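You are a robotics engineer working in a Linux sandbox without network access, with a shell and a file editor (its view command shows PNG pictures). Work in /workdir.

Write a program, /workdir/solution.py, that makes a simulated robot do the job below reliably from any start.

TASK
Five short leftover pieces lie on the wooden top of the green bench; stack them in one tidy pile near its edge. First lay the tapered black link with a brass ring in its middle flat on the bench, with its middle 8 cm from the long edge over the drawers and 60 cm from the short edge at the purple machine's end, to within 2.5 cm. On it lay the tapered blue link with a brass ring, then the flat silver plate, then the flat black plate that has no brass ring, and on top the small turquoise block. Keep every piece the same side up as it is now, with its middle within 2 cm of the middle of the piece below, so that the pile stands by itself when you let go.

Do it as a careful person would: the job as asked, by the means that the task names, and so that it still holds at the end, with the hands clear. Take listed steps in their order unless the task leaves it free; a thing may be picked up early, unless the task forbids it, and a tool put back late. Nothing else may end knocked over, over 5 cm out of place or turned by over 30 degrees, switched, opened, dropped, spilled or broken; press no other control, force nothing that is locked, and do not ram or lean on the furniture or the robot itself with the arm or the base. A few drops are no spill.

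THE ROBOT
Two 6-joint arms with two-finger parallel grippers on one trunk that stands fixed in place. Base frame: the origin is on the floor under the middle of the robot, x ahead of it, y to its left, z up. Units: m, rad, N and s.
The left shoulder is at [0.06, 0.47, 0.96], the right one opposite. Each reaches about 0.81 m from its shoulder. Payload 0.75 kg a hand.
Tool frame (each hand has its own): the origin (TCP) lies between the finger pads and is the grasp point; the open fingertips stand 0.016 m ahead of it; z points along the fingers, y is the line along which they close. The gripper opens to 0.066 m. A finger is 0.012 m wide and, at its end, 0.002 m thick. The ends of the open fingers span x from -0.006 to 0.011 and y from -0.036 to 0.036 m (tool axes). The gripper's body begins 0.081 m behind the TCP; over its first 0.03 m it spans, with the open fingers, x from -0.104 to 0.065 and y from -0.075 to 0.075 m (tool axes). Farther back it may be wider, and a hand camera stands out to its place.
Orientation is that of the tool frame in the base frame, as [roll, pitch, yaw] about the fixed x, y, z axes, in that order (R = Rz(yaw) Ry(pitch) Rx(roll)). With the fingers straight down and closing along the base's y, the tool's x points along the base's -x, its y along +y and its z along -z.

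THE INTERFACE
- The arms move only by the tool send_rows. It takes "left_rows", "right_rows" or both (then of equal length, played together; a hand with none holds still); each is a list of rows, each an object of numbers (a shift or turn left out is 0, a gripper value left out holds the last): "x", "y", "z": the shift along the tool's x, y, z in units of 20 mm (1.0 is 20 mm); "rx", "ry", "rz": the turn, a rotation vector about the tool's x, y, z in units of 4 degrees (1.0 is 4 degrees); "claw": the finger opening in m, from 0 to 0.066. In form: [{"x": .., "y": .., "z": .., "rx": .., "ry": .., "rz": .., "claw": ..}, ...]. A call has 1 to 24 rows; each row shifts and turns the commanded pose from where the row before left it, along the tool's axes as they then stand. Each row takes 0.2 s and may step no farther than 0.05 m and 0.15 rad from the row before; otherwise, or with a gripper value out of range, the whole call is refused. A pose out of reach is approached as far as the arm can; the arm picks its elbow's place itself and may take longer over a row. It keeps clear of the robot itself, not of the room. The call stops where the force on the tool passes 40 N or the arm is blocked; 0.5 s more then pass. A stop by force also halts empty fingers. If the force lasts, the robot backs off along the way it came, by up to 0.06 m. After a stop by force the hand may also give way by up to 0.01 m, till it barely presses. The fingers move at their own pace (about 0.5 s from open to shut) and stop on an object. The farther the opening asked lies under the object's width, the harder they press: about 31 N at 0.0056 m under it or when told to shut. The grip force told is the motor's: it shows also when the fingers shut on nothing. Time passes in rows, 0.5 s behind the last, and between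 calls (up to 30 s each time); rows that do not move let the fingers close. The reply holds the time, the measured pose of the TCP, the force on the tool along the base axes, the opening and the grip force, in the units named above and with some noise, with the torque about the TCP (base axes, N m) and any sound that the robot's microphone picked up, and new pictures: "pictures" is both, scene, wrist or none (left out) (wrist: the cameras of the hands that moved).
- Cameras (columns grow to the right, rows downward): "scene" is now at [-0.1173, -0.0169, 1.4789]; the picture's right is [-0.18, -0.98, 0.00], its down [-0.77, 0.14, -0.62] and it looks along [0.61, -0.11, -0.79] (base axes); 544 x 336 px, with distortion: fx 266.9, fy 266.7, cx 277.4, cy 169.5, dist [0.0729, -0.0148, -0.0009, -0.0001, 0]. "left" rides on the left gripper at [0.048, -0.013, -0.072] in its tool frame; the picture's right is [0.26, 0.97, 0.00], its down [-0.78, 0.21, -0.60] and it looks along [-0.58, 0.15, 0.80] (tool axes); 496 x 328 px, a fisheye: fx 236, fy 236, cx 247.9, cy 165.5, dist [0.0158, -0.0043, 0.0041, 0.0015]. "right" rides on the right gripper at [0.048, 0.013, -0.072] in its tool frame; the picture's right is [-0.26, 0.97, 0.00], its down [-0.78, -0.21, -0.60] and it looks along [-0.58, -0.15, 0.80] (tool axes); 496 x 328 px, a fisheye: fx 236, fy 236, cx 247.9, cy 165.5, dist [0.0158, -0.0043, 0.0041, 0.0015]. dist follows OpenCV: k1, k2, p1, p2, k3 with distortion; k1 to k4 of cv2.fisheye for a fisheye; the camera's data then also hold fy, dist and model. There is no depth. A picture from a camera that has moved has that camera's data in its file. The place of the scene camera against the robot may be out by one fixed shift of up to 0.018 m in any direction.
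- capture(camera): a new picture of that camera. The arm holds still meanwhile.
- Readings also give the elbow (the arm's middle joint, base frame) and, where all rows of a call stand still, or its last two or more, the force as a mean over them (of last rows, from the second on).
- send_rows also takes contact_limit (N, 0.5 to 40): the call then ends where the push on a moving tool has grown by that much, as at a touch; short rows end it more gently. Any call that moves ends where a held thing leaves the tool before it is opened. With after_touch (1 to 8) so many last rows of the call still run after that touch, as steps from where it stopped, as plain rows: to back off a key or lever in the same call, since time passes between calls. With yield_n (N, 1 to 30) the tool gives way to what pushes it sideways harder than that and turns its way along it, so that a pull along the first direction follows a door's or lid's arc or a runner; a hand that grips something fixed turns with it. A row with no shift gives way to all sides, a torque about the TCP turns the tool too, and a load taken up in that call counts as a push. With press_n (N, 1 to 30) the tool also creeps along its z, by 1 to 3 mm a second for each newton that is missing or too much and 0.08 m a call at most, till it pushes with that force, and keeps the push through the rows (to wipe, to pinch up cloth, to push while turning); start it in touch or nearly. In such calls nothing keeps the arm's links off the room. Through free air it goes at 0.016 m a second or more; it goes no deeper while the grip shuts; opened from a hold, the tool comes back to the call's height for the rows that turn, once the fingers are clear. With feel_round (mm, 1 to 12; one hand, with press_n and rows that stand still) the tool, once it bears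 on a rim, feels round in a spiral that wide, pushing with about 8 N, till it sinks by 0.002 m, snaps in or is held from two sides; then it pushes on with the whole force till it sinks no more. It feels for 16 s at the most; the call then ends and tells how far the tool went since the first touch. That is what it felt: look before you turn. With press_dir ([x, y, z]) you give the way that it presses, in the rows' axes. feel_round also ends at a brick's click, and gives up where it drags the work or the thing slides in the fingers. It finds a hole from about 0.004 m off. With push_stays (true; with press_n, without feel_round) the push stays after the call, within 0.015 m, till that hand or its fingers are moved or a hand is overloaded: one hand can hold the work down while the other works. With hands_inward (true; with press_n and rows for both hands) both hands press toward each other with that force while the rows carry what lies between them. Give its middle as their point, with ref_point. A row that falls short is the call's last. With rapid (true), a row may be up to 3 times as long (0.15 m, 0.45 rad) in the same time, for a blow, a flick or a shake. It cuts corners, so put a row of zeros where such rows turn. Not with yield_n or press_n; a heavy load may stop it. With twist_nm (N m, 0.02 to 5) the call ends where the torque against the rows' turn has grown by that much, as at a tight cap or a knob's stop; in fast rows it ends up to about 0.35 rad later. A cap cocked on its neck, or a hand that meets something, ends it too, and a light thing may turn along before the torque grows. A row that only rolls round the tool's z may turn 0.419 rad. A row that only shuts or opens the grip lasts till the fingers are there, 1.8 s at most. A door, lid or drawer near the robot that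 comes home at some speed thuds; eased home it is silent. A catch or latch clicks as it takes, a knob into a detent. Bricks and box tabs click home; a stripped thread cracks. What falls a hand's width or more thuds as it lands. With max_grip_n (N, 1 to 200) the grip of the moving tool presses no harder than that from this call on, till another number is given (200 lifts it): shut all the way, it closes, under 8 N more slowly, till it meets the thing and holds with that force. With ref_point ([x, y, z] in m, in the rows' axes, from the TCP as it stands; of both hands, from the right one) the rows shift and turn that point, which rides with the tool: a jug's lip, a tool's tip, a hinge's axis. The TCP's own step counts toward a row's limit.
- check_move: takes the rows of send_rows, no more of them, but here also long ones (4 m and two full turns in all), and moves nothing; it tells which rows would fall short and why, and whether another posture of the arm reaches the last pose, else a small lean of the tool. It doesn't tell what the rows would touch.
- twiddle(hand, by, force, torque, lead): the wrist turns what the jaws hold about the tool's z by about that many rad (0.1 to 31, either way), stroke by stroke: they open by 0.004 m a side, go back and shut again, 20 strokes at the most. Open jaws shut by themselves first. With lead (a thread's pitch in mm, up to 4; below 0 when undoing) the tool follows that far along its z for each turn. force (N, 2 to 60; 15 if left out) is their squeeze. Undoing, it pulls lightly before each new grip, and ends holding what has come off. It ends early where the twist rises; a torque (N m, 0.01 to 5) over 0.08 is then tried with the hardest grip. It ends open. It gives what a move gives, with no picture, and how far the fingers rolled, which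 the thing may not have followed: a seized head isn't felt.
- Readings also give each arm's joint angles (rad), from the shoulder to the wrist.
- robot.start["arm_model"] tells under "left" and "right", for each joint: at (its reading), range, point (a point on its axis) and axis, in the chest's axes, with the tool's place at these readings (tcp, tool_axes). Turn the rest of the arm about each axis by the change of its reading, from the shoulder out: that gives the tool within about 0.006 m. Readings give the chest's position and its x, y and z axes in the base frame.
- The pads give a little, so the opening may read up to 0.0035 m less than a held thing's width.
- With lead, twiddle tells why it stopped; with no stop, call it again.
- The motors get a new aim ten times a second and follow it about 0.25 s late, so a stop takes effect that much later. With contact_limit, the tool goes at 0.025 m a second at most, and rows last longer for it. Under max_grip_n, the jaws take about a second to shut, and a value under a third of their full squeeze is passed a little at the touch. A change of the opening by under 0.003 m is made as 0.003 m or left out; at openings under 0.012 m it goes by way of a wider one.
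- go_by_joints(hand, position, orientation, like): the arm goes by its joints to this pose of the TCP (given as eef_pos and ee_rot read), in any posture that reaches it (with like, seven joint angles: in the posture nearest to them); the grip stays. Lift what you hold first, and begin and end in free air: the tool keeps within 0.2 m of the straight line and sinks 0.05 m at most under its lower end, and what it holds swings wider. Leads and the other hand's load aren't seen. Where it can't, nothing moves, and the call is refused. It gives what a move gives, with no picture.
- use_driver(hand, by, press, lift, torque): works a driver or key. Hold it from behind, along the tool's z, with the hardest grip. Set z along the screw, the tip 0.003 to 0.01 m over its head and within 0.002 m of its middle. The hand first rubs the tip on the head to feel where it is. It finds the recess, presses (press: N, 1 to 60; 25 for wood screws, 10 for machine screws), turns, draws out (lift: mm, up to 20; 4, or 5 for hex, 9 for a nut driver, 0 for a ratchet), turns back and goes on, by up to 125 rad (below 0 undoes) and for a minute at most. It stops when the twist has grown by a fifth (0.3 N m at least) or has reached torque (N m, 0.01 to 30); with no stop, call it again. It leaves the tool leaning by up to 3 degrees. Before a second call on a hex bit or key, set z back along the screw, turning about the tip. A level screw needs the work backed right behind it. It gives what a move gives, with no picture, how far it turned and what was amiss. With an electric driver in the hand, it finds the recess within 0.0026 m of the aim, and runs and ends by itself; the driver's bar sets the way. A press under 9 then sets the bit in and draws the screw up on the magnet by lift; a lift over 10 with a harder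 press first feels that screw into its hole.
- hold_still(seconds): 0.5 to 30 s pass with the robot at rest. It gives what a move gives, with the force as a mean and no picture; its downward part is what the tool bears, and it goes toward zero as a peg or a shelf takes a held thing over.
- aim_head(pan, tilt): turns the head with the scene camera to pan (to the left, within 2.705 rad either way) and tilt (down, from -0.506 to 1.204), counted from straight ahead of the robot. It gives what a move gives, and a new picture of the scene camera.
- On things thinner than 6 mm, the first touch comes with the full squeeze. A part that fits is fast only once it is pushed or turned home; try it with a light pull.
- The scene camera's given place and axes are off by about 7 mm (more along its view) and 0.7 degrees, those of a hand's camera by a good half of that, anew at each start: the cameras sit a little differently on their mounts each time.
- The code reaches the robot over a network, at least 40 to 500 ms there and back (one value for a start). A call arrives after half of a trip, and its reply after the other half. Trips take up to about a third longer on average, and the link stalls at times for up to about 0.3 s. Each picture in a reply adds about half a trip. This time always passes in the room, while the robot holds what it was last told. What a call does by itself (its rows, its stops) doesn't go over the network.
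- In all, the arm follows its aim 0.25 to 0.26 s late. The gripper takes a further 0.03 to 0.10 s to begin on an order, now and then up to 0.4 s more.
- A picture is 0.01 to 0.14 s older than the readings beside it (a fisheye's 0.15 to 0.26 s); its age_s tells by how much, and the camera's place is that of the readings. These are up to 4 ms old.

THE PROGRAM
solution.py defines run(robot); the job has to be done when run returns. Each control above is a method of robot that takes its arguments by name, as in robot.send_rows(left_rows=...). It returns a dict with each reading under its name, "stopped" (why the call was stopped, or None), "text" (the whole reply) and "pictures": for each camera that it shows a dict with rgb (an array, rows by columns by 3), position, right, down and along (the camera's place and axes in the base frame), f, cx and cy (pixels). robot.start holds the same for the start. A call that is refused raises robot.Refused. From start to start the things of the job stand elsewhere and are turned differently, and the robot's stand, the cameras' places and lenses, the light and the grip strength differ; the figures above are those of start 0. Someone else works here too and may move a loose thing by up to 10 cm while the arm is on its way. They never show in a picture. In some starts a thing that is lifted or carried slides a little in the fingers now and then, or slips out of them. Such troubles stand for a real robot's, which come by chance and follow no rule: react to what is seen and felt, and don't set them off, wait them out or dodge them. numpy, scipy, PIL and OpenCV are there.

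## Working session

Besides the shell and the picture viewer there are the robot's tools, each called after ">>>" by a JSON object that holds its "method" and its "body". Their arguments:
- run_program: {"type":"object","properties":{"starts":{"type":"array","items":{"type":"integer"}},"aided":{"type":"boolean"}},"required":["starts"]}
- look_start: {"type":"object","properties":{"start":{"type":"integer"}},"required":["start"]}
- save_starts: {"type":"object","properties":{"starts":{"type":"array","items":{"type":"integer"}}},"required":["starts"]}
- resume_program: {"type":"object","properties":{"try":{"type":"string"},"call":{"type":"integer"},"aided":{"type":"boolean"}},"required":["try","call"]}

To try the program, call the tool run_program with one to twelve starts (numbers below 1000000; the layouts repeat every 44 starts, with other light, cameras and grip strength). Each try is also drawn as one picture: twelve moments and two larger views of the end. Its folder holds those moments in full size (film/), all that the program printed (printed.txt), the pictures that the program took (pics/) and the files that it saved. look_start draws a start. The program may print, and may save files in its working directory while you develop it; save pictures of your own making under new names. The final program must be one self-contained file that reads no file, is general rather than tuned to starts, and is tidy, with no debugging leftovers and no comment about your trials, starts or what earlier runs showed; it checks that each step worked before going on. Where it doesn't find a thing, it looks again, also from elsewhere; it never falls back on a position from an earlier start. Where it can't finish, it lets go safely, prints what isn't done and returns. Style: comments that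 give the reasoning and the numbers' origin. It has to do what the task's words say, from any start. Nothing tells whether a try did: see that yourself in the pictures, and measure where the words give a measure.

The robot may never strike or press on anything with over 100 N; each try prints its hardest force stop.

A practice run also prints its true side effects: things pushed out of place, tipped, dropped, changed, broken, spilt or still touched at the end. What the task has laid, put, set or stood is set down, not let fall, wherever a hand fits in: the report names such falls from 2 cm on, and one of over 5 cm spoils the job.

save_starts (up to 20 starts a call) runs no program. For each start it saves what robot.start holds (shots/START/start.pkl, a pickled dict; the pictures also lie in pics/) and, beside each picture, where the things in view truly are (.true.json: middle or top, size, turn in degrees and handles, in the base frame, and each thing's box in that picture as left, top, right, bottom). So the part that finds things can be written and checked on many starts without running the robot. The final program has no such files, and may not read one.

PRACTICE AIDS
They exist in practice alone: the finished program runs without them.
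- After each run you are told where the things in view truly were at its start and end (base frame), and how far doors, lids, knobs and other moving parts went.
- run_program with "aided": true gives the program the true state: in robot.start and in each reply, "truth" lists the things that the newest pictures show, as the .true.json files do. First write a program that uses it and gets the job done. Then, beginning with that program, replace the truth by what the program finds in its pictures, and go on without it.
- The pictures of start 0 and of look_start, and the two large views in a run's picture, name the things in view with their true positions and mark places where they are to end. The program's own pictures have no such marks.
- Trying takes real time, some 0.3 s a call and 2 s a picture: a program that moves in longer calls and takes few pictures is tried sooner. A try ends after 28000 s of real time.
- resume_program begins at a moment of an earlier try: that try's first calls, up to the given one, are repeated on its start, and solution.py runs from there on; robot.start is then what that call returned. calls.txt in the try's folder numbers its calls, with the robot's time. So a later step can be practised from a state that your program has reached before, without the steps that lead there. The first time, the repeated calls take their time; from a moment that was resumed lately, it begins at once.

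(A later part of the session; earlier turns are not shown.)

```bash
cd /workdir && wc -l src/*.py && cat src/50_world.py
```

```text
   21 src/00_head.py
  114 src/10_geometry.py
   58 src/20_things.py
  286 src/30_vision.py
  262 src/40_arm.py
  283 src/50_world.py
  276 src/60_plan.py
  294 src/70_job.py
 1594 total
# ---------------------------------------------------------------- what lies where

# Blur and glare shift all of a body's edges alike, so together they are worth only a few points.
EDGE_WORTH = 8


class Piece:
    def __init__(self, name, solid, colour):
        self.name, self.solid, self.colour = name, solid, colour
        self.body = None        # where it lies; None till it is found and while it is held
        self.under = None       # the piece that it lies on
        self.sure = False       # whether it has been seen there
        self.flipped = False    # whether it was seen to have landed upside down
        self.attempts = []      # the failed ones, as (arm, tool pose)

    @property
    def pose(self):
        return self.body.pose

    @property
    def top(self):
        """The pose of a piece lying squarely on this one."""
        return self.pose.shifted(UP * self.solid.size[2])

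    def lay(self, pose, under=None, doubt=3 * MM):
        """Take it to lie flat at this place; the doubt holds for its middle and its ends."""
        place = (*pose.p[:2], under.top.p[2] if under else 0.0)
        sigma = doubt, doubt, 0.5 * MM if under else 1e-6, 1e-6, 1e-6, doubt / 0.05
        self.body = Body(self.solid, flat(place, pose.yaw), sigma)
        self.under, self.sure = under, False

    def failures(self):
        """The failed attempts on it where it lies now."""
        return [(arm, hand) for arm, hand in self.attempts if hand.apart(self.pose) < 25 * MM]

    def yaws(self, turns):
        """Its yaw plus each of the turns; a link's taper also tells its two ends apart."""
        flips = (0, np.pi) if self.solid in TURNED else (0,)
        return [self.pose.yaw + turn + flip for turn in turns for flip in flips]


class World:
    """The bench and the things on it, as the cameras tell them."""

    def __init__(self, robot):
        self.robot = robot
        self.pieces = [Piece(*entry) for entry in ORDER]
        self.clutter = []       # other loose things, as (solid, pose)
        self.guess, self.told = Pose(), Pose()
        # The head camera's error on its mount, then the error of the robot's guessed stand.
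        self.head = Estimate(
            lambda state: self.stand(state) @ self.told @ Pose().nudged(state[:6]),
            [9 * MM] * 3 + [0.7 * DEG] * 3 + [30 * MM] * 2 + [3 * DEG])

    def stand(self, state):
        """The robot's base in the bench's frame."""
        return self.guess.nudged(np.r_[state[6:8], 0, 0, 0, state[8]])

    def lying(self):
        return [piece for piece in self.pieces if piece.body]

    def upon(self, piece):
        return next((other for other in self.lying() if other.under is piece), None)

    def uncovered(self):
        return [piece for piece in self.lying() if not self.upon(piece)]

    def covered(self):
        return [piece for piece in self.lying() if self.upon(piece)]

    def missing(self):
        return [piece for piece in self.pieces if not piece.sure and not self.upon(piece)]

    def obstacles(self, but=None):
        return FIXTURES + self.clutter + [(piece.solid, piece.pose)
                                          for piece in self.lying() if piece is not but]

    def support_at(self, place):
        """The uncovered piece, if any, on which something with its middle there would rest."""
        for piece in self.uncovered():
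            level = np.array([*place[:2], piece.pose.p[2] + 5 * MM])
            if piece.solid.distance(piece.pose.inverse()(level)) < 0:
                return piece
        return None

    def head_view(self, pan, tilt=0.8):
        return View(self.robot.aim_head(pan=pan, tilt=tilt)["pictures"]["scene"])

    def _aim(self, view):
        self.told = view.told
        self.head.loosen([0.5 * MM] * 3 + [0.05 * DEG] * 3 + [0.5 * MM] * 2 + [0.05 * DEG])

    def find_bench(self):
        """Fit the bench's outline in three pictures, which between them show both its ends.

        Its known size corrects the head camera's height and tilt, on which the 60 cm hang.
        """
        for tilt in (0.8, 0.7, 0.9):
            views = [self.head_view(pan, tilt) for pan in (-0.5, 0.55, 0.0)]
            # Any bench whose corner is within reach of the right arm, squarely or not.
            self.guess = match(views[0], views[0].told, views[0].likeness["wood"], BENCH,
                               Pose((0.3, -0.6, BENCH_HEIGHT)), 0.45,
                               np.arange(-15, 16, 1.5) * DEG, 10 * MM).pose.inverse()
            bench, support = Body(BENCH, Pose()), {}
            unsure = self.head.state, self.head.cov
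            # Each round weighs all three pictures anew, so that none can lead the others astray.
            for reach in (12, 12, 10, 8, 6, 4, 3, 2, 2):
                starts = {self.head: self.head.state}
                self.head.state, self.head.cov = unsure
                for view in views:
                    self._aim(view)
                    fit = EdgeFit(view, self.head, [bench], [reach], starts, FIXTURES)
                    fit.adopt()
                    support[view] = fit.support[bench]
            if min(support.values()) > 0.5:
                return views[::-1]
            self.head.state, self.head.cov = unsure
        raise Setback("the bench's edges can't be made out")

    def track(self, view, camera):
        """Refine the camera and the uncovered pieces near their known places; gives those seen."""
        eye, slope = camera.pose, camera.slope(camera.state)
        spread = slope @ camera.cov @ slope.T
        screens, found = FIXTURES + [(piece.solid, piece.pose) for piece in self.covered()], {}
        for piece in self.uncovered():
            sight = piece.pose.p - eye.p
            distance = np.linalg.norm(sight)
            # From afar and flatter than 22 degrees a piece is only a sliver.
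            if -sight[2] < 0.37 * distance - 0.02 or not view.pixels(eye.inverse()(
                    piece.pose(piece.solid.corners)))[1].any():
                continue
            # A camera's error moves the piece along the bench by more, the flatter the sight.
            lever = np.c_[np.eye(3), np.cross(np.eye(3), sight).T]
            shift = (np.eye(3) - np.outer(sight, UP) / sight[2]) @ lever
            doubt = np.sqrt(np.trace(shift @ spread @ shift.T) + np.trace(piece.body.cov[:2, :2]))
            # Glare can turn black to grey, so on bare wood anything else counts half.
            image = view.likeness[piece.colour]
            image = image if piece.under else (image + view.likeness["any"]) / 2
            best = match(view, eye, image, piece.solid, piece.pose, min(2.5 * doubt + 0.01, 0.06),
                         piece.yaws(np.arange(-12, 13, 4) * DEG), max(MM, distance / 400),
                         self.obstacles(but=piece))
            if best.contrast > 0.3 and best.shown > 0.25:
                found[piece] = best
        return self._fit(view, camera, found, screens, enough=1.15)

    def _fit(self, view, camera, found, screens, enough):
        """Fit the found pieces and the bench; gives the pieces that the picture bears out.

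        Of each, 40 % of the edges have to show, and more if glare has washed out its colour:
        that share and its contrast have to add up to `enough`.
        """
        while True:
            bodies, starts = {}, {}
            for piece, (pose, _, _) in found.items():
                turn = wrap(pose.yaw - piece.pose.yaw)
                solid = TURNED[piece.solid] if abs(turn) > np.pi / 2 else piece.solid
                bodies[piece] = body = Body(solid, piece.pose)
                # Between two pictures a piece may have been nudged, and the map isn't exact.
                body.cov = piece.body.cov
                body.loosen([1.5 * MM] * 2 + [1e-6] * 3 + [1.5 * DEG])
                starts[body] = np.r_[pose.p - piece.pose.p, 0, 0, wrap(turn, np.pi)]
            # The pieces first pull the camera near enough for the bench's edge to be found.
            rough = EdgeFit(view, camera, list(bodies.values()), (5, 4, 3), starts, screens)
            starts = {part: rough.state[slot] for part, slot in rough.slots.items()}
            fit = EdgeFit(view, camera, [*bodies.values(), Body(BENCH, Pose())], (8, 5, 3, 2, 1.5),
                          starts, screens, EDGE_WORTH)
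            proof = {piece: fit.support[body] - max(enough - found[piece].contrast, 0.4)
                     for piece, body in bodies.items()}
            # A fit that needs the camera 6 sigma from its place has taken one edge for another.
            if fit.camera_strain < 36 and min(proof.values(), default=1) > 0:
                break
            if not found:
                return set()
            del found[min(proof, key=proof.get)]
        fit.adopt()
        for piece, body in bodies.items():
            # Once its offset on the pile has been seen, what is hidden under it moves with it.
            change, below = (body.pose.p - piece.pose.p) * (1, 1, 0), piece.under
            while below and piece.sure:
                below.body.state = below.body.state + np.r_[change, 0, 0, 0]
                below = below.under
            piece.body, piece.solid, piece.sure = body, body.solid, True
        return set(found)

    def search(self, view, camera, piece, around, radius):
        """Look for a piece on the bare bench; gives a copy of it that lies there, or None."""
        # In the pile, its own place stays ruled out: from above it would pass for one behind.
        but = None if piece.under or self.upon(piece) else piece
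        screens = self.obstacles(but)
        avoid = [other.pose.p for other in self.lying() if other is not but]
        image, copy = view.likeness[piece.colour], Piece(piece.name, piece.solid, piece.colour)
        for _ in range(3):
            # The silhouette changes with the place, so match coarsely, then again on the spot.
            copy.lay(match(view, camera.pose, image, copy.solid, around, radius,
                           np.arange(0, 180, 10) * DEG, 2.5 * MM, screens, avoid).pose)
            best = match(view, camera.pose, image, copy.solid, copy.pose, 10 * MM,
                         copy.yaws(np.arange(-9, 10, 3) * DEG), 1.5 * MM, screens, avoid)
            copy.lay(best.pose, doubt=10 * MM)
            # Contrast and edges add up to over 1.6 for a piece, under 1.5 for part of a rag or tool.
            if best.contrast > 0.5 and best.shown > 0.7 \
                    and shows_brass(view, camera.pose, copy.top) == (copy.solid in TURNED) \
                    and self._fit(view, camera, {copy: best}, screens, enough=1.55):
                return copy
            avoid.append(best.pose.p)
        return None

    def find_fallen(self, view, camera, piece):
        """Look from close by for a piece that may have landed on another or propped against it."""
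        twins = [other.pose.p for other in self.uncovered()
                 if other is not piece and other.colour == piece.colour]
        # Its apparent size tells its height; the fit then tries it tilted in every way.
        best = max((match(view, camera.pose, view.likeness[piece.colour], piece.solid,
                          flat((*piece.pose.p[:2], height), 0), 0.08, np.arange(0, 180, 10) * DEG,
                          2 * MM, FIXTURES, twins) for height in np.arange(0, 60, 8) * MM),
                   key=lambda found: found.contrast * found.shown)
        eye, fits = Body(None, camera.pose), {}
        for solid, tilt in itertools.product({piece.solid, TURNED.get(piece.solid, piece.solid)},
                                             box((-25, 0, 25), (-30, -12, 0, 12, 30), [0])):
            body = Body(solid, best.pose, [10 * MM] * 3 + [20 * DEG] * 3)
            fits[body] = EdgeFit(view, eye, [body], (15, 10, 6, 4, 3, 2, 1.5),
                                 {body: np.r_[0, 0, 0, best.pose.R @ tilt * DEG]})
        body = max(fits, key=lambda body: fits[body].merit)
        pose, solid = fits[body].pose(body), body.solid
        ring = shows_brass(view, camera.pose, pose @ Pose(UP * solid.size[2]))
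        if best.contrast < 0.4 or fits[body].support[body] < 0.7 or (ring and solid not in TURNED):
            return
        piece.solid, piece.body = solid, None
        piece.lay(pose, self.support_at(pose.p), doubt=5 * MM)
        # Propped on the thinnest piece, its middle is 5 mm over the bench.
        if not piece.under and pose.p[2] > 4 * MM:
            piece.body = Body(solid, pose, [4 * MM] * 3 + [4 * DEG] * 3)
        piece.sure, piece.flipped = True, solid in TURNED and not ring      # the ring is on top

    def review(self, view, camera, seen, around, radius):
        """Track the pieces in a picture, search it for the others, and add to those seen."""
        # Tracking is lenient, so it alone doesn't settle the place of a piece that is in doubt.
        doubted = self.missing()
        seen |= self.track(view, camera)
        for piece in [piece for piece in self.pieces if piece not in seen or piece in doubted]:
            above, below = self.upon(piece), piece.under
            # A covered piece can only have been knocked out of the pile, and not far.
            area = (flat(piece.pose.p * (1, 1, 0), 0), 0.15) if above else (around, radius)
            if found := self.search(view, camera, piece, *area):
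                piece.body, piece.solid = found.body, found.solid
                piece.under, piece.sure = None, True
                seen.add(piece)
                while above:
                    above.lay(above.pose, below, doubt=8 * MM)
                    seen.discard(above)
                    above, below = self.upon(above), above

    def find_clutter(self, view):
        """Box the dark or blue patches that are neither piece nor fixture, as 25 mm high."""
        cell, eye, like = 4 * MM, self.head.pose, view.likeness
        known = FIXTURES + [(piece.solid, piece.pose) for piece in self.lying()]
        grid, values, shows = top_view(view, eye, like["any"] - like["silver"],
                                       WORK_AREA.p + 3 * MM * UP, WORK_RADIUS, cell, known)
        # Blur and shadows reach 25 mm beyond the things that are known.
        shows = cv2.erode(shows.astype(np.uint8), np.ones((13, 13), np.uint8))
        patches = shows * (values > 0.5) * (grid[..., 0] > 0.01) * (grid[..., 0] < 0.4)
        patches = cv2.morphologyEx(patches, cv2.MORPH_OPEN, np.ones((4, 4), np.uint8))
        self.clutter = []
        for outline in cv2.findContours(patches, cv2.RETR_EXTERNAL, cv2.CHAIN_APPROX_NONE)[0]:
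            places = grid[outline[:, 0, 1], outline[:, 0, 0], :2] / MM
            corners = cv2.boxPoints(cv2.minAreaRect(places.astype(np.float32)))
            self.clutter.append((Solid(prism(corners, (0, 25)), 8), Pose()))

    def survey(self, views=()):
        """Bring the map up to date with the head camera, turning it for what it doesn't see."""
        goal = self.stand(self.head.state).inverse()(GOAL.p)
        ahead = np.arctan2(goal[1] - self.told.p[1], goal[0] - self.told.p[0] + 0.1)
        turned = (self.head_view(ahead + pan, tilt)
                  for pan, tilt in ((0, 0.8), (-0.35, 0.9), (0.35, 0.7)))
        seen, first = set(), None
        for view in itertools.chain(views, turned):
            first = first or view
            self._aim(view)
            self.review(view, self.head, seen, WORK_AREA, WORK_RADIUS)
            if all(piece in seen or self.upon(piece) for piece in self.pieces):
                # Only now is it safe to take all else for clutter.
                self._aim(first)
                self.find_clutter(first)
                return
```

```bash
cd /workdir && cat src/70_job.py
```

```text
# ---------------------------------------------------------------- the job

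class Job:
    def __init__(self, robot):
        self.world = World(robot)
        self.arms = [Arm(robot, side) for side in ("left", "right")]

    def prepare(self):
        for arm in self.arms:
            arm.park(rise=0.05)
            arm.calibrate()
        views = self.world.find_bench()
        for arm in self.arms:
            arm.stand = self.world.stand(self.world.head.state)
        self.survey(views)

    def survey(self, views=()):
        """Find all pieces with the head; look for missing ones from over the bench, by hand."""
        self.world.survey(views)
        for along in (0.6, 0.85, 0.35, 0.73, 0.48):       # the fingers hide a part of each view
            if not self.world.missing():
                return
            # From 18 cm up the hand's camera takes in 25 cm each way, and sees behind the pile.
            hand = Pose((0.1, along, 0.18), FINGERS_DOWN)
            arm = min(self.arms, key=lambda arm: (arm.stand @ Pose(arm.shoulder)).apart(hand))
            arm.grip(WIDE_OPEN)
            arm.reach_out(hand)
            view = self.picture(arm)
            self.world.review(view, arm.camera, set(), flat((0.17, along, 0), 0), 0.25)
            for piece in self.world.missing():
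                if piece.body:
                    self.world.find_fallen(view, arm.camera, piece)
            arm.park(rise=0)

    def picture(self, arm):
        """A hand picture, with the held piece found in it and, like the fingers, ruled out."""
        view = arm.picture()
        view.cover(fingers(arm.opening), arm.mount)
        if arm.load:
            self.gauge_load(arm, view)
            view.cover([(arm.load.solid, arm.load.pose)], arm.mount)
        return view

    def look(self, arm, piece=None):
        """Bring the hand's and the pieces' places up to date; insist on seeing the given piece."""
        view, before = self.picture(arm), arm.camera.state
        if piece in self.world.track(view, arm.camera) | {None}:
            return view
        # Either may be amiss: the piece's place or the hand's.  The pile is the less likely to be.
        arm.camera.state = before
        arm.camera.loosen(ARM_ERROR)
        if arm.load and piece in self.world.track(view, arm.camera):
            return view
        piece.sure = False
        if not arm.load:
            self.world.find_fallen(view, arm.camera, piece)
        raise Setback(f"the {piece.name} isn't where it was")

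    @staticmethod
    def gauge_load(arm, view):
        """Find how the piece sits in the fingers now: it may have slid or swung between them."""
        load, camera = arm.load, Body(None, arm.mount)
        load.loosen([4 * MM, 0.5 * MM, 3 * MM, 1 * DEG, 4 * DEG, 1 * DEG])
        fits = [EdgeFit(view, camera, [load], (8, 6, 4, 3, 2, 1.5))]
        if fits[0].support[load] < 0.7:
            fits += [EdgeFit(view, camera, [load], (12, 8, 6, 4, 3, 2, 1.5),
                             {load: load.state + (x * MM, 0, z * MM, 0, swing * DEG, 0)})
                     for x, z, swing in box((-8, 0, 8), (0, 5), (-12, 0, 12))]
        fit = max(fits, key=lambda fit: fit.merit)
        if fit.support[load] > 0.4:
            fit.adopt()

    def approach(self, planner, grasp, height):
        """Bring the open fingers to this height over the grasp, looking on the way.

        The first look is from high enough for any error of the arm, the second from close by.
        """
        arm, piece = grasp.arm, planner.piece
        arm.grip(grasp.opening)
        arm.reach_out(planner.hover(grasp))
        self.look(arm, piece)
        if not np.isfinite(strain(arm, planner.grip_pose(grasp))):
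            raise Setback(f"the {piece.name} is out of this grip's reach")
        arm.settle(backed(planner.grip_pose(grasp), height + 12 * MM), 4 * MM)
        self.look(arm, piece)
        arm.settle(backed(planner.grip_pose(grasp), height))

    def slide(self, planner, press, shift):
        """Draw the piece along the bench under the fingertips, which grip better than wood."""
        arm = press.arm
        self.approach(planner, press, 10 * MM)
        arm.touch_down(planner.grip_pose(press))
        # Aiming 12 mm too low presses with about 10 N, and keeps some of it through any dip.
        pressed = arm.hand().shifted(-12 * MM * UP)
        arm.follow([pressed.shifted(shift * share) for share in np.linspace(0, 1, 12)], learn=False)
        planner.piece.lay(planner.piece.pose.shifted(shift), doubt=12 * MM)
        arm.line(backed(arm.hand(), 0.05), step=7 * MM, learn=False)
        self.look(arm)

    def pick(self, planner, grasp):
        """Grip the piece and lift it; gives the grasp as it has turned out."""
        arm, piece = grasp.arm, planner.piece
        self.approach(planner, grasp, piece.solid.size[2] + 3 * MM)
        arm.line(planner.grip_pose(grasp), step=4 * MM)
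        self.look(arm, piece)
        arm.settle(planner.grip_pose(grasp))
        miss = (piece.pose.inverse() @ arm.hand()).p - grasp.hold.p - grasp.aside
        if np.linalg.norm(miss[:2]) > 6 * MM or miss[2] > 0.3 * piece.solid.size[2]:
            raise Setback(f"the fingers didn't get round the {piece.name}")
        arm.grip(0.0)
        if arm.opening < piece.solid.size[1] - 10 * MM:
            raise Setback(f"the fingers missed the {piece.name}")
        # The fingers centre the piece, and square it unless their opening tells otherwise.
        skew = grasp.skew if arm.opening > piece.solid.size[1] + 2 * MM else 0
        held = arm.hand().inverse() @ piece.pose @ flat((0, 0, 0), (grasp.skew - skew) * DEG)
        held.p[1] = 0
        arm.load = Body(piece.solid, held, [2 * MM] * 3 + [(10 if grasp.skew else 2) * DEG] * 3)
        piece.body, piece.under = None, None
        arm.line(arm.hand().shifted(CARRY * UP), step=6 * MM)
        return grasp._replace(skew=skew)

    def held(self, grasp):
        """The grasp with the hold as last seen, and the held piece's place."""
        arm = grasp.arm
        if not arm.holding:
            raise Setback("the piece has slipped out")
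        load = arm.hand() @ arm.load.pose
        return grasp._replace(hold=arm.load.pose.inverse()), flat(load.p, load.yaw)

    def sight_pile(self, planner, grasp, view, place, under):
        """Carry the piece to beside the pile, till its top shows past the piece and the fingers."""
        def cost(aside):
            hand = aside.shifted(CARRY * UP) @ grasp.hold
            shown = len(contour(view, hand @ grasp.arm.mount, under.solid, under.pose)[0])
            return strain(grasp.arm, hand) + 30 * (1 - shown / len(under.solid.points)) \
                + 20 * aside.apart(place) + 3 * planner.hazard(aside)

        asides = [place @ Pose((x * MM, y * MM, 0)) for x in (-60, -30, 0, 30, 60)
                  for y in (-55, -40, 0, 40, 55) if x or y]
        for _ in range(3):
            start = self.held(grasp)[1].shifted(-CARRY * UP)
            aside = cheapest([(cost(aside), aside) for aside in asides],
                             lambda aside: 0 if planner.route(grasp, start, aside) else np.inf)[1]
            self.carry(planner, grasp, aside)
            with suppress(Setback):
                self.look(grasp.arm, under)
                return aside
            asides = [other for other in asides if other.apart(aside) > 45 * MM]
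        raise Setback(f"the {under.name} doesn't show on the pile")

    def carry(self, planner, grasp, place):
        """Take the held piece to the carrying height over a place."""
        grasp, start = self.held(grasp)
        hands = planner.safest_route(grasp, start.shifted(-CARRY * UP), place) if place else None
        if not hands:
            raise Setback(f"no clear way for the {planner.piece.name}")
        grasp.arm.settle(hands[0], 6 * MM)
        grasp.arm.follow(hands[1:])

    def bring(self, grasp, place, height, within=1.5 * MM):
        """Settle the held piece at this height over a place nearby."""
        grasp.arm.settle(place.shifted(height * UP) @ self.held(grasp)[0].hold, within)

    def put(self, planner, grasp):
        """Carry the held piece to the next place on its way and set it down."""
        arm, piece = grasp.arm, planner.piece
        view = self.look(arm)
        grasp, start = self.held(grasp)
        place = planner.onward(grasp, start.shifted(-CARRY * UP))[1]
        if place and place.p[2] > MM:
            under = self.world.support_at(place.p)
            aside = self.sight_pile(planner, grasp, view, place, under)
            place = flat(under.top.p, place.yaw + wrap(under.pose.yaw - place.yaw, np.pi))
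            # Gain the full height before crossing over the pile.
            self.bring(grasp, aside, CARRY, 5 * MM)
            self.bring(grasp, place, CARRY, 5 * MM)
            self.picture(arm)
        else:
            self.carry(planner, grasp, place)
            self.look(arm)
        # The piece may slide to the last, so check it as it stands, before letting go.
        for _ in range(3):
            self.bring(grasp, place, 12 * MM)
            arm.touch_down(place @ self.held(grasp)[0].hold)
            self.picture(arm)
            standing = self.held(grasp)[1]
            if standing.apart(place) < 5 * MM and abs(standing.p[2] - place.p[2]) < 9 * MM:
                break
            arm.line(arm.hand().shifted(20 * MM * UP), step=5 * MM)
        else:
            raise Setback(f"the {piece.name} doesn't come to rest at its place")
        self.release(arm, piece, grasp.opening)
        self.look(arm)

    def release(self, arm, piece, opening):
        """Open, note where the piece is left, and rise clear of it."""
        if arm.load:
            left = arm.hand() @ arm.load.pose
            # One that has slipped out lies up to 3 cm from where the hand has stopped.
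            piece.lay(left, self.world.support_at(left.p), (5 if arm.holding else 25) * MM)
        arm.load = None
        arm.grip(opening)
        arm.line(backed(arm.hand(), 0.05), step=7 * MM)

    def move(self, piece, goal):
        """Take a piece to its goal or a step towards it; False if there is no way to.

        A piece with no room for the fingers, or one that they keep missing, is first slid clear.
        """
        planner = Planner(self.world, self.arms, piece, goal)
        if goal and not planner.ends:
            return False
        grasp, shift = planner.choose(), None
        if not grasp or planner.cramped(grasp) or len(piece.failures()) % 3 == 2:
            grasp, shift = planner.slide() or (grasp, None)
        if not grasp:
            return False
        arm, attempt = grasp.arm, planner.grip_pose(grasp)
        piece.attempts.append((arm, attempt))
        try:
            if shift is None:
                grasp = self.pick(planner, grasp)
                self.put(planner, grasp)
                piece.attempts.pop()
            else:
                self.slide(planner, grasp, shift)
        except Setback as trouble:
            print("Setback:", trouble)
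            self.recover(piece, grasp)
        arm.park()
        return True

    def recover(self, piece, grasp):
        """Leave the hand empty and over the things, with a held piece set down at a free place."""
        arm = grasp.arm
        with suppress(Setback):
            if arm.holding:
                self.put(Planner(self.world, self.arms, piece, None), grasp)
                return
        with suppress(Setback):
            if arm.holding:
                arm.touch_down(arm.hand())
        carried = arm.load is not None
        self.release(arm, piece, grasp.opening)
        if carried:
            self.world.find_fallen(self.picture(arm), arm.camera, piece)

    def placed(self, level):
        """Whether the piece for this level of the pile lies there, with its middle and its ends."""
        piece, under = self.world.pieces[level], self.world.pieces[level - 1] if level else None
        if piece in self.world.missing() or piece.under is not under:
            return False
        place = under.pose if under else GOAL
        off = max(piece.pose.apart(place), 40 * MM * abs(wrap(piece.pose.yaw - place.yaw, np.pi)))
        # About half the task's tolerance leaves room for the cameras' errors.  A covered piece has
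        # passed that test, and is known only by way of the top one, up to 1 cm off.
        return off < (22 if self.world.upon(piece) else 12) * MM

    def step(self):
        """Make the next move; False once the pile stands."""
        world = self.world
        level = next((level for level in range(len(ORDER)) if not self.placed(level)), None)
        if level is None:
            return False
        piece = world.pieces[level]
        if piece in world.missing():
            raise Setback(f"the {piece.name} can't be found")
        goal = world.pieces[level - 1].top if level else GOAL
        if piece in world.uncovered() and self.move(piece, goal):
            return True
        # Something is in the way: put aside the loose piece nearest to this one or to the pile.
        distances = {other: min(other.pose.apart(piece.pose), other.pose.apart(goal))
                     for other in world.uncovered() if other in world.pieces[level + 1:]}
        for other in sorted(distances, key=distances.get):
            if distances[other] < 0.13 and self.move(other, None):      # a link and a finger long
                return True
        raise Setback(f"there is no way to bring the {piece.name} to the pile")


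def run(robot):
    job = Job(robot)
    try:
        job.prepare()
        # Five moves do it, ten if each needs a stop; the rest is for setbacks.
        for _ in range(25):
            if not job.step():
                break
            job.survey()
    except (Setback, robot.Refused) as trouble:
        print("Stopped:", trouble)
    undone = [piece.name + " (upside down)" * piece.flipped
              for level, piece in enumerate(job.world.pieces)
              if piece.flipped or not job.placed(level)]
    print("Not in place: " + ", ".join(undone) if undone else "The pile stands.")
```

```bash
cd /workdir && cat src/00_head.py src/10_geometry.py src/20_things.py src/30_vision.py
```

```text
"""Stack five leftover pieces in one pile near the front edge of the green bench.

The head camera finds the bench and the pieces.  The arms' readings are several degrees off,
so each grip and each set-down is aimed with the hand's own camera, by fitting the known
shapes to the edges in its picture.  After every move the job looks again and works out what
is left to do, which also covers a piece that slipped or that somebody else moved.

All places are in the bench's frame: the origin is the top's corner between the long edge over
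the drawers and the short edge at the purple machine; x runs into the bench, y along it, z up.
"""
import itertools
from collections import namedtuple
from contextlib import suppress
from functools import cached_property

import cv2
import numpy as np
from scipy.linalg import block_diag
from scipy.spatial import ConvexHull
from scipy.spatial.transform import Rotation

MM, DEG = 1e-3, np.pi / 180
UP = np.array([0.0, 0.0, 1.0])


# ---------------------------------------------------------------- geometry

def rot_y(angle):
    c, s = np.cos(angle), np.sin(angle)
    return np.array([[c, 0, s], [0, 1, 0], [-s, 0, c]])


def rot_z(angle):
    c, s = np.cos(angle), np.sin(angle)
    return np.array([[c, -s, 0], [s, c, 0], [0, 0, 1]])


def wrap(angle, period=2 * np.pi):
    return (angle + period / 2) % period - period / 2


def ramp(value, zero, one):
    """Soft threshold: 0 at `zero`, 1 at `one`."""
    return np.clip((value - zero) / (one - zero), 0, 1)


class Pose:
    """Rigid transform; `a @ b` chains two of them and `a(points)` applies one."""

    def __init__(self, p=(0, 0, 0), R=None):
        self.p = np.array(p, float)
        self.R = np.eye(3) if R is None else R

    def __matmul__(self, other):
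        return Pose(self(other.p), self.R @ other.R)

    def __call__(self, points):
        return np.asarray(points) @ self.R.T + self.p

    def inverse(self):
        return Pose(-self.p @ self.R, self.R.T)

    def shifted(self, by):
        return Pose(self.p + by, self.R)

    def nudged(self, by):
        """Shifted by by[:3] and turned about its own origin by by[3:], in the outer axes."""
        return Pose(self.p + by[:3], Rotation.from_rotvec(by[3:]).as_matrix() @ self.R)

    def minus(self, other):
        """The nudge that takes `other` to this pose."""
        return np.r_[self.p - other.p, Rotation.from_matrix(self.R @ other.R.T).as_rotvec()]

    def apart(self, other):
        """Horizontal distance."""
        return np.linalg.norm((self.p - other.p)[:2])

    @property
    def yaw(self):
        return np.arctan2(self.R[1, 0], self.R[0, 0])


def flat(place, yaw):
    return Pose(place, rot_z(yaw))


class Solid:
    """Convex shape: its bounding planes, and points along its edges with the two faces there."""

    def __init__(self, corners_mm, step_mm=4.0):
        self.corners = np.array(corners_mm, float) * MM
        self.size = np.ptp(self.corners, axis=0)
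        hull = ConvexHull(self.corners)
        self.planes = np.unique(hull.equations.round(6), axis=0)
        rows = []
        for i, j in ((i, j) for i, near in enumerate(hull.neighbors) for j in near if i < j):
            n1, n2 = hull.equations[[i, j], :3]
            if n1 @ n2 < 0.995:
                a, b = self.corners[np.intersect1d(hull.simplices[i], hull.simplices[j])]
                count = round(np.linalg.norm(b - a) / MM / step_mm)
                rows += [(a + (b - a) * (k + 0.5) / count, (b - a) / count, n1, n2)
                         for k in range(count)]
        self.points, self.steps, self.face1, self.face2 = np.array(rows).transpose(1, 0, 2)

    def hides(self, eye, points):
        """Whether the solid lies between the eye and each point; its own skin doesn't count."""
        start = self.planes[:, :3] @ eye + self.planes[:, 3] + 0.3 * MM
        rate = (points - eye) @ self.planes[:, :3].T + 1e-12
        crossing = -start / rate
        enter = np.where(rate < 0, crossing, 0).max(-1)
        leave = np.where(rate > 0, crossing, 1).min(-1)
        return np.maximum(enter, 0) < np.minimum(leave, 1)

    def distance(self, points):
        """Distance of points outside the solid (a lower bound), negative inside."""
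        return (points @ self.planes[:, :3].T + self.planes[:, 3]).max(-1)


def box(xs, ys, zs):
    return list(itertools.product(xs, ys, zs))


def prism(outline, zs):
    return [(x, y, z) for x, y in outline for z in zs]


def hidden(things, eye, points):
    """Which points are hidden from the eye by any of the (solid, pose) things."""
    result = np.zeros(points.shape[:-1], bool)
    for solid, pose in things:
        into = pose.inverse()
        result |= solid.hides(into(eye), into(points))
    return result


# ---------------------------------------------------------------- shapes (mm, measured)

BENCH = Solid(box((0, 688), (0, 1600), (-40, 0)), 15)
BENCH_HEIGHT = 0.9

# What is bolted to the bench, boxed so that the hands keep off it.
FIXTURES = [(Solid(box(*span), 10), Pose()) for span in (
    ((210, 310), (70, 470), (0, 20)),        # purple machine: foot,
    ((232, 288), (150, 462), (0, 68)),       # rail,
    ((212, 305), (190, 240), (0, 75)),       # clamp,
    ((215, 305), (20, 150), (0, 125)),       # head with crank,
    ((275, 305), (205, 235), (0, 150)),      # lever
    ((435, 555), (548, 692), (0, 16)),       # rotor gauge: foot,
    ((402, 470), (662, 688), (82, 108)),     # feeler,
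    ((412, 450), (658, 732), (135, 205)),    # dial,
    ((440, 490), (540, 720), (0, 260)),      # disc
    ((272, 555), (1020, 1342), (0, 18)),     # wheel stand: foot,
    ((280, 540), (1140, 1430), (0, 500)),    # posts
    ((560, 688), (70, 370), (0, 320)),       # boxes of spokes
)]
FIXTURES.append((Solid([(x, 1180 + 325 * np.cos(angle), 420 + 325 * np.sin(angle))      # wheel
                        for x in (395, 435) for angle in np.arange(16) * np.pi / 8], 10), Pose()))

# A piece's frame lies in its underside, under its middle, with x along its length.
LINK_OUTLINE = np.array([(-45, -18), (45, -18), (50, -4), (45, 10), (0, 18), (-45, 10), (-50, -4)])
LINK, LINK_TURNED = Solid(prism(LINK_OUTLINE, (0, 16))), Solid(prism(-LINK_OUTLINE, (0, 16)))
TURNED = {LINK: LINK_TURNED, LINK_TURNED: LINK}     # only a link differs end for end
PLATE = Solid(box((-40, 40), (-20, 20), (0, 10)))
BLOCK = Solid(box((-39, 39), (-15, 15), (3, 17)) + box((-36, 36), (-12, 12), (0, 20)))

# The pile from the bottom up, and where the task wants its middle.
ORDER = [("black link", LINK, "black"), ("blue link", LINK, "blue"),
         ("silver plate", PLATE, "silver"), ("black plate", PLATE, "black"),
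         ("turquoise block", BLOCK, "turquoise")]
GOAL = flat((0.08, 0.60, 0), 90 * DEG)
WORK_AREA, WORK_RADIUS = flat((0.2, 0.7, 0), 0), 0.6        # all of the bench that an arm reaches

# A finger in the tool's axes, with y counted outward from its tip's inner face.
BLADE = prism([(-5, 0), (5, 0), (-5, 2), (5, 2)], [16]) + box([15], (6, 27), [-38]) \
    + box([-31], (8, 27), [-54])
KNUCKLE = box((-31, 25), (6, 28), (-44, -58)) + box((-31, 15), (6, 28), (-36, -90))
FINGERS = {side: [Solid(np.array(part) * [1, side, 1]) for part in (BLADE, KNUCKLE)]
           for side in (1, -1)}
TIP_AHEAD, TIP_HALF_WIDTH, WIDE_OPEN = 16 * MM, 5 * MM, 66 * MM
BODY = [Solid(box(*span), 10) for span in (
    ((-33, 33), (-75, 75), (-81, -104)),     # the fingers' rail
    ((-38, 38), (-38, 38), (-104, -240)),    # motor and wrist
    ((-108, -33), (-25, 25), (-90, -137)),   # the housing on its bracket
    ((33, 65), (-26, 26), (-68, -98)),       # the hand's camera
)]


def fingers(opening):
    """Blade and knuckle of one finger, then of the other, as (solid, pose in the tool)."""
    return [(solid, Pose((0, side * opening / 2, 0)))
            for side in FINGERS for solid in FINGERS[side]]


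# ---------------------------------------------------------------- vision

class Estimate:
    """A pose that depends on uncertain numbers: their mean (state) and covariance."""

    def __init__(self, pose_at, sigma):
        self.pose_at = pose_at
        self.state = np.zeros(len(sigma))
        self.cov = np.diag(np.square(sigma))

    @property
    def pose(self):
        return self.pose_at(self.state)

    def loosen(self, sigma):
        self.cov = self.cov + np.diag(np.square(sigma))

    def slope(self, state):
        """The nudge of the pose per unit of each of the numbers."""
        here, step = self.pose_at(state), 1e-5
        return np.stack([self.pose_at(state + d).minus(here) / step
                         for d in step * np.eye(len(state))], 1)


class Body(Estimate):
    """A solid near a given pose; sigma covers its shift and its turn."""

    def __init__(self, solid, pose, sigma=(1e-6,) * 6):
        super().__init__(pose.nudged, sigma)
        self.solid = solid


class View:
    """One picture: its lens, its colours, and the part of it that the hand doesn't cover."""

    def __init__(self, picture):
        self.rgb = cv2.GaussianBlur(picture["rgb"].astype(np.float32), (0, 0), 0.7)
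        self.focal = np.array([picture["f"], picture["fy"]])
        self.centre = np.array([picture["cx"], picture["cy"]])
        self.dist, self.fisheye = picture["dist"], picture["model"] == "fisheye"
        axes = np.array([picture["right"], picture["down"], picture["along"]]).T
        self.told = Pose(picture["position"], Rotation.from_matrix(axes).as_matrix())
        self.free = np.zeros(self.rgb.shape[:2], np.uint8)
        self.free[3:-3, 3:-3] = 1

    def pixels(self, points):
        """Pixels of points in the camera's frame, and whether they show."""
        x, y, z = np.moveaxis(points, -1, 0)
        k = self.dist
        if self.fisheye:
            radius = np.hypot(x, y) + 1e-12
            angle = np.minimum(np.arctan2(radius, z), 1.6)
            scale = angle * np.polyval([*k[3::-1], 1], angle ** 2) / radius
            u, v, in_lens = x * scale, y * scale, angle < 1.07    # black corners lie beyond
        else:
            a, b = np.clip([x, y] / np.maximum(z, 1e-6), -2, 2)
            r2 = a * a + b * b
            scale = np.polyval([k[4], k[1], k[0], 1], r2)
            u = a * scale + 2 * k[2] * a * b + k[3] * (r2 + 2 * a * a)
            v = b * scale + 2 * k[3] * a * b + k[2] * (r2 + 2 * b * b)
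            in_lens = r2 < 3
        uv = np.stack([u, v], -1) * self.focal + self.centre
        column, row = np.moveaxis(np.clip(uv, 0, np.array(self.free.shape[::-1]) - 1), -1, 0)
        return uv, in_lens & (self.free[row.astype(int), column.astype(int)] > 0)

    def cover(self, things, camera):
        """Rule out the pixels that these things take up, with a rim of 3 pixels."""
        for solid, pose in things:
            outline = cv2.convexHull(self.pixels((camera.inverse() @ pose)(solid.points))[0]
                                     .round().astype(np.int32))
            cv2.fillConvexPoly(self.free, outline, 0)
            cv2.polylines(self.free, [outline], True, 0, 6)

    @staticmethod
    def sample(image, uv):
        return cv2.remap(image, uv.astype(np.float32), None, cv2.INTER_LINEAR,
                         borderMode=cv2.BORDER_REPLICATE)

    @cached_property
    def likeness(self):
        """For each colour, how much every pixel looks like it (0 to 1).

        Red minus blue over brightness (warmth) is 0.3 to 0.6 for wood, half of the wood's for
        the floor, within 0.15 of zero for black and silver, and under -0.4 for blue and
        turquoise.  Green lies 0.3 to 0.6 of the way from red to blue in the first of these and
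        over 0.7 in the second.  Black has under 0.6 of the wood's brightness, silver over 0.7.
        Green minus blue over brightness is up to 0.45 for wood and 0.8 for the yellow stool.
        """
        red, green, blue = np.moveaxis(self.rgb, -1, 0)
        bright = self.rgb.mean(-1) + 1
        warmth, yellow = (red - blue) / bright, ramp((green - blue) / bright, 0.5, 0.65)
        woody = (warmth > 0.25) & (bright > 80)
        if woody.any():
            wood_warmth, wood_bright = np.percentile(warmth[woody], 65), np.median(bright[woody])
        else:
            wood_warmth, wood_bright = 0.45, 160.0
        bright = bright / wood_bright
        warmth = warmth * np.minimum(bright / 0.75, 1)       # colours bleed into dark pixels
        hue = (green - red) / np.maximum(blue - red, 1)
        other = np.maximum(ramp(warmth / wood_warmth, 0.7, 0.4), ramp(bright, 0.68, 0.48))
        grey, cold = other * ramp(warmth, -0.4, -0.2), ramp(warmth, -0.05, -0.25)
        images = {"wood": ramp(warmth / wood_warmth, 0.55, 0.8) * (1 - yellow),
                  "any": other,
                  "black": grey * ramp(bright, 0.75, 0.55),
                  "silver": grey * ramp(bright, 0.5, 0.7),
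                  "blue": cold * ramp(hue, 0.7, 0.6) * ramp(hue, -0.1, 0.1),
                  "turquoise": cold * ramp(hue, 0.6, 0.7)}
        return {colour: image.astype(np.float32) for colour, image in images.items()}

    def edge_offsets(self, uv, normal, reach, wood_ends=False):
        """Distance along each normal to the best colour edge within reach, and its strength.

        With wood_ends, edges don't count whose darker side is wood, such as the bench's rim.
        """
        offsets = np.arange(-np.ceil(reach) - 1, np.ceil(reach) + 1.1, 0.5)
        line = uv[:, None] + offsets[:, None] * normal[:, None]
        tangent = normal[:, None, ::-1] * [1, -1]
        colour = sum(self.sample(self.rgb, line + k * tangent) for k in (-1.2, 0, 1.2)) / 3
        change = np.linalg.norm(colour[:, 2:] - colour[:, :-2], axis=-1)
        before, here, after = change[:, :-2], change[:, 1:-1], change[:, 2:]
        offsets = offsets[2:-2]
        # Grain and wood figure stay under 5 grey levels a pixel.
        peaks = (here >= before) & (here > after) & (here > 5)
        if wood_ends:
            darker = np.sign((colour[:, 1:-3] - colour[:, 3:-1]).sum(-1))[..., None]
            beyond = line[:, 2:-2] + 2.5 * darker * normal[:, None]
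            peaks &= self.sample(self.likeness["wood"], beyond) < 0.5
        merit = peaks * np.sqrt(here) * np.exp(-(offsets / reach) ** 2)
        best = np.arange(len(uv)), merit.argmax(1)
        bend = np.minimum(before[best] - 2 * here[best] + after[best], -1e-6)
        return (offsets[best[1]] + 0.25 * (before[best] - after[best]) / bend * peaks[best],
                here[best] * peaks[best])


def contour(view, camera, solid, pose, screens=()):
    """Edge points of a solid that show: their places, pixels and steps along the edge."""
    towards = pose.inverse()(camera.p) - solid.points
    towards /= np.linalg.norm(towards, axis=1)[:, None]
    facing1, facing2 = (towards * solid.face1).sum(1), (towards * solid.face2).sum(1)
    keep = facing1 * facing2 < 0
    if solid is not BENCH:      # whose top and rim look alike; on the pieces square edges show
        keep |= (np.minimum(facing1, facing2) > 0.15) & ((solid.face1 * solid.face2).sum(1) < 0.3)
    points = pose(solid.points[keep])
    uv, shows = view.pixels(camera.inverse()(points))
    shows &= ~hidden(screens, camera.p, points)
    return points[shows], uv[shows], solid.steps[keep][shows] @ pose.R.T


class EdgeFit:
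    """Camera and bodies moved, within their uncertainty, till their edges meet the picture's.

    Gauss-Newton with a shrinking search reach (pixels) and robust weights, from the present
    states or those in `starts`.  A body's edges count as `worth` points at most.  Nothing changes
    until `adopt` is called.
    """

    def __init__(self, view, camera, bodies, reaches, starts=(), screens=(), worth=np.inf):
        self.parts, self.worth = [camera] + bodies, worth
        ends = np.cumsum([len(part.state) for part in self.parts])
        self.slots = {part: slice(end - len(part.state), end)
                      for part, end in zip(self.parts, ends)}
        prior = np.concatenate([part.state for part in self.parts])
        stiffness = block_diag(*[np.linalg.inv(part.cov) for part in self.parts])
        self.state = np.concatenate([dict(starts).get(part, part.state) for part in self.parts])
        for reach in reaches:
            slopes, offsets, weights, owners = self._measure(view, reach, list(screens))
            change = np.zeros_like(prior)
            for _ in range(3):
                misses = offsets - slopes @ change
                trust = weights / (1 + (misses / (0.35 * reach)) ** 2) / max(0.7, reach / 3) ** 2
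                self.information = stiffness + slopes.T @ (slopes * trust[:, None])
                change = np.linalg.solve(self.information, slopes.T @ (trust * offsets)
                                         - stiffness @ (self.state - prior))
            self.state = self.state + change
        met = (np.abs(misses) < 1.2) & (weights > 0)
        # How far, in squared standard deviations, the fit has taken things from what was known.
        strains = (self.state - prior) * (stiffness @ (self.state - prior))
        self.camera_strain = strains[self.slots[camera]].sum()
        self.merit = (weights * np.exp(-2 * misses ** 2)).sum() - 0.5 * strains.sum()
        # The share of each body's contour that met an edge; a short contour proves little.
        self.support = {body: met[owners == i].sum() / max((owners == i).sum(), 20)
                        for i, body in enumerate(bodies)}

    def _measure(self, view, reach, screens):
        camera, *bodies = self.parts
        eye = self.pose(camera)
        into, eye_slope = eye.inverse(), camera.slope(self.state[self.slots[camera]])
        screens += [(body.solid, self.pose(body)) for body in bodies if body.solid is not BENCH]
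        rows = [(np.zeros((0, len(self.state))), [], [], [])]
        for i, body in enumerate(bodies):
            pose = self.pose(body)
            points, uv, steps = contour(view, eye, body.solid, pose, screens)
            if not len(points):
                continue
            flow = np.stack([view.pixels(into(points + d))[0] - uv
                             for d in 1e-5 * np.eye(3)], -1) / 1e-5
            along = np.einsum("nij,nj->ni", flow, steps)
            spacing = np.linalg.norm(along, axis=1) + 1e-9
            normal = along[:, ::-1] * [1, -1] / spacing[:, None]
            offsets, strength = view.edge_offsets(uv, normal, reach, body.solid is BENCH)
            pull = np.einsum("ni,nij->nj", normal, flow)
            slopes = np.zeros((len(points), len(self.state)))
            slopes[:, self.slots[camera]] = -np.c_[pull, np.cross(points - eye.p, pull)] @ eye_slope
            slopes[:, self.slots[body]] = np.c_[pull, np.cross(points - pose.p, pull)] \
                @ body.slope(self.state[self.slots[body]])
            # Points under 5 pixels apart share their blur, so they count for less.
            weights = np.minimum(spacing / 5, 1) * ramp(strength, 4, 15)
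            weights *= min(1, self.worth / (weights.sum() + 1e-9))
            rows.append((slopes, offsets, weights, np.full(len(points), i)))
        return map(np.concatenate, zip(*rows))

    def pose(self, part):
        return part.pose_at(self.state[self.slots[part]])

    def adopt(self):
        cov = np.linalg.inv(self.information)
        for part, slot in self.slots.items():
            part.state, part.cov = self.state[slot], cov[slot, slot]


def top_view(view, camera, image, centre, half, cell, screens):
    """The image on a square grid in the level plane through centre; which cells show."""
    ticks = np.arange(-round(half / cell), round(half / cell) + 1) * cell
    grid = centre + np.stack([*np.meshgrid(ticks, ticks), np.zeros((len(ticks),) * 2)], -1)
    uv, shows = view.pixels(camera.inverse()(grid))
    shows[shows] = ~hidden(screens, camera.p, grid[shows])
    return grid, view.sample(image, uv), shows


Match = namedtuple("Match", "pose contrast shown")


def match(view, camera, image, solid, around, radius, yaws, cell, screens=(), avoid=()):
    """Where a solid lying flat within radius of the pose `around` best fits the image.

    The contrast is the image's mean on the solid's top less that in a band round its silhouette:
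    1 for a perfect patch, 0 for an even area.  The sides, which may mirror the wood, and what
    doesn't show count for nothing; `shown` is the share of the top that does.
    """
    band_cells = round((40 if solid is BENCH else 9) * MM / cell)
    half_cells = round(1.3 * np.abs(solid.corners).max() / cell) + band_cells
    height = solid.corners[:, 2].max()
    middle = around.p + UP * height
    disc = cv2.getStructuringElement(cv2.MORPH_ELLIPSE, (2 * band_cells + 1,) * 2)
    grid, values, shows = top_view(view, camera, image, middle, radius + half_cells * cell, cell,
                                   screens)
    if solid is not BENCH:
        shows &= BENCH.distance(grid * (1, 1, 0)) < MM
    evidence = ((values - 0.5) * shows).astype(np.float32)
    allowed = np.linalg.norm(grid - middle, axis=-1) <= radius
    for place in avoid:
        allowed &= np.linalg.norm((grid - place)[..., :2], axis=-1) > 25 * MM
    best = -np.inf, Match(around, 0.0, 0.0)
    if camera.p[2] < middle[2] + 10 * MM:       # its top doesn't show from there
        return best[1]
    for yaw in yaws:
        sight = flat(around.p, yaw)(solid.corners) - camera.p
        shadow = camera.p + sight * ((middle - camera.p)[2] / sight[:, 2:])
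        outline = (((shadow - middle)[:, :2] / cell + half_cells) * 16).astype(np.int32)
        face, whole = (cv2.fillConvexPoly(np.zeros((2 * half_cells + 1,) * 2, np.float32),
                                          cv2.convexHull(corners), 1, shift=4)
                       for corners in (outline[solid.corners[:, 2] == height], outline))
        inner = face - cv2.erode(face, disc) if solid is BENCH else face
        outer = cv2.dilate(whole, disc) - whole
        score = cv2.filter2D(evidence, -1, inner / inner.sum() - outer / outer.sum(),
                             borderType=cv2.BORDER_CONSTANT)
        at = np.unravel_index(np.where(allowed, score, -1).argmax(), score.shape)
        if score[at] > best[0]:
            seen, total = (np.array([cv2.filter2D(layer, -1, part / part.sum())[at]
                                     for part in (inner, outer)])
                           for layer in (shows.astype(np.float32), evidence))
            best = score[at], Match(flat((*grid[at][:2], around.p[2]), yaw),
                                    total / (seen + 1e-3) @ (1, -1), seen[0] * allowed[at])
    return best[1]


def shows_brass(view, camera, top):
    """Whether a ring shows in the middle of this top face.

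    There, red minus blue stands 25 grey levels or more over what it is towards the ends.
    """
    spots = np.array([box((x - 7, x, x + 7), (-7, 0, 7), [0]) for x in (-25, 0, 25)]) * MM
    colours = view.sample(view.rgb, view.pixels(camera.inverse()(top(spots)))[0]).mean(1)
    return (colours[:, 0] - colours[:, 2]) @ (-0.5, 1, -0.5) > 13
```

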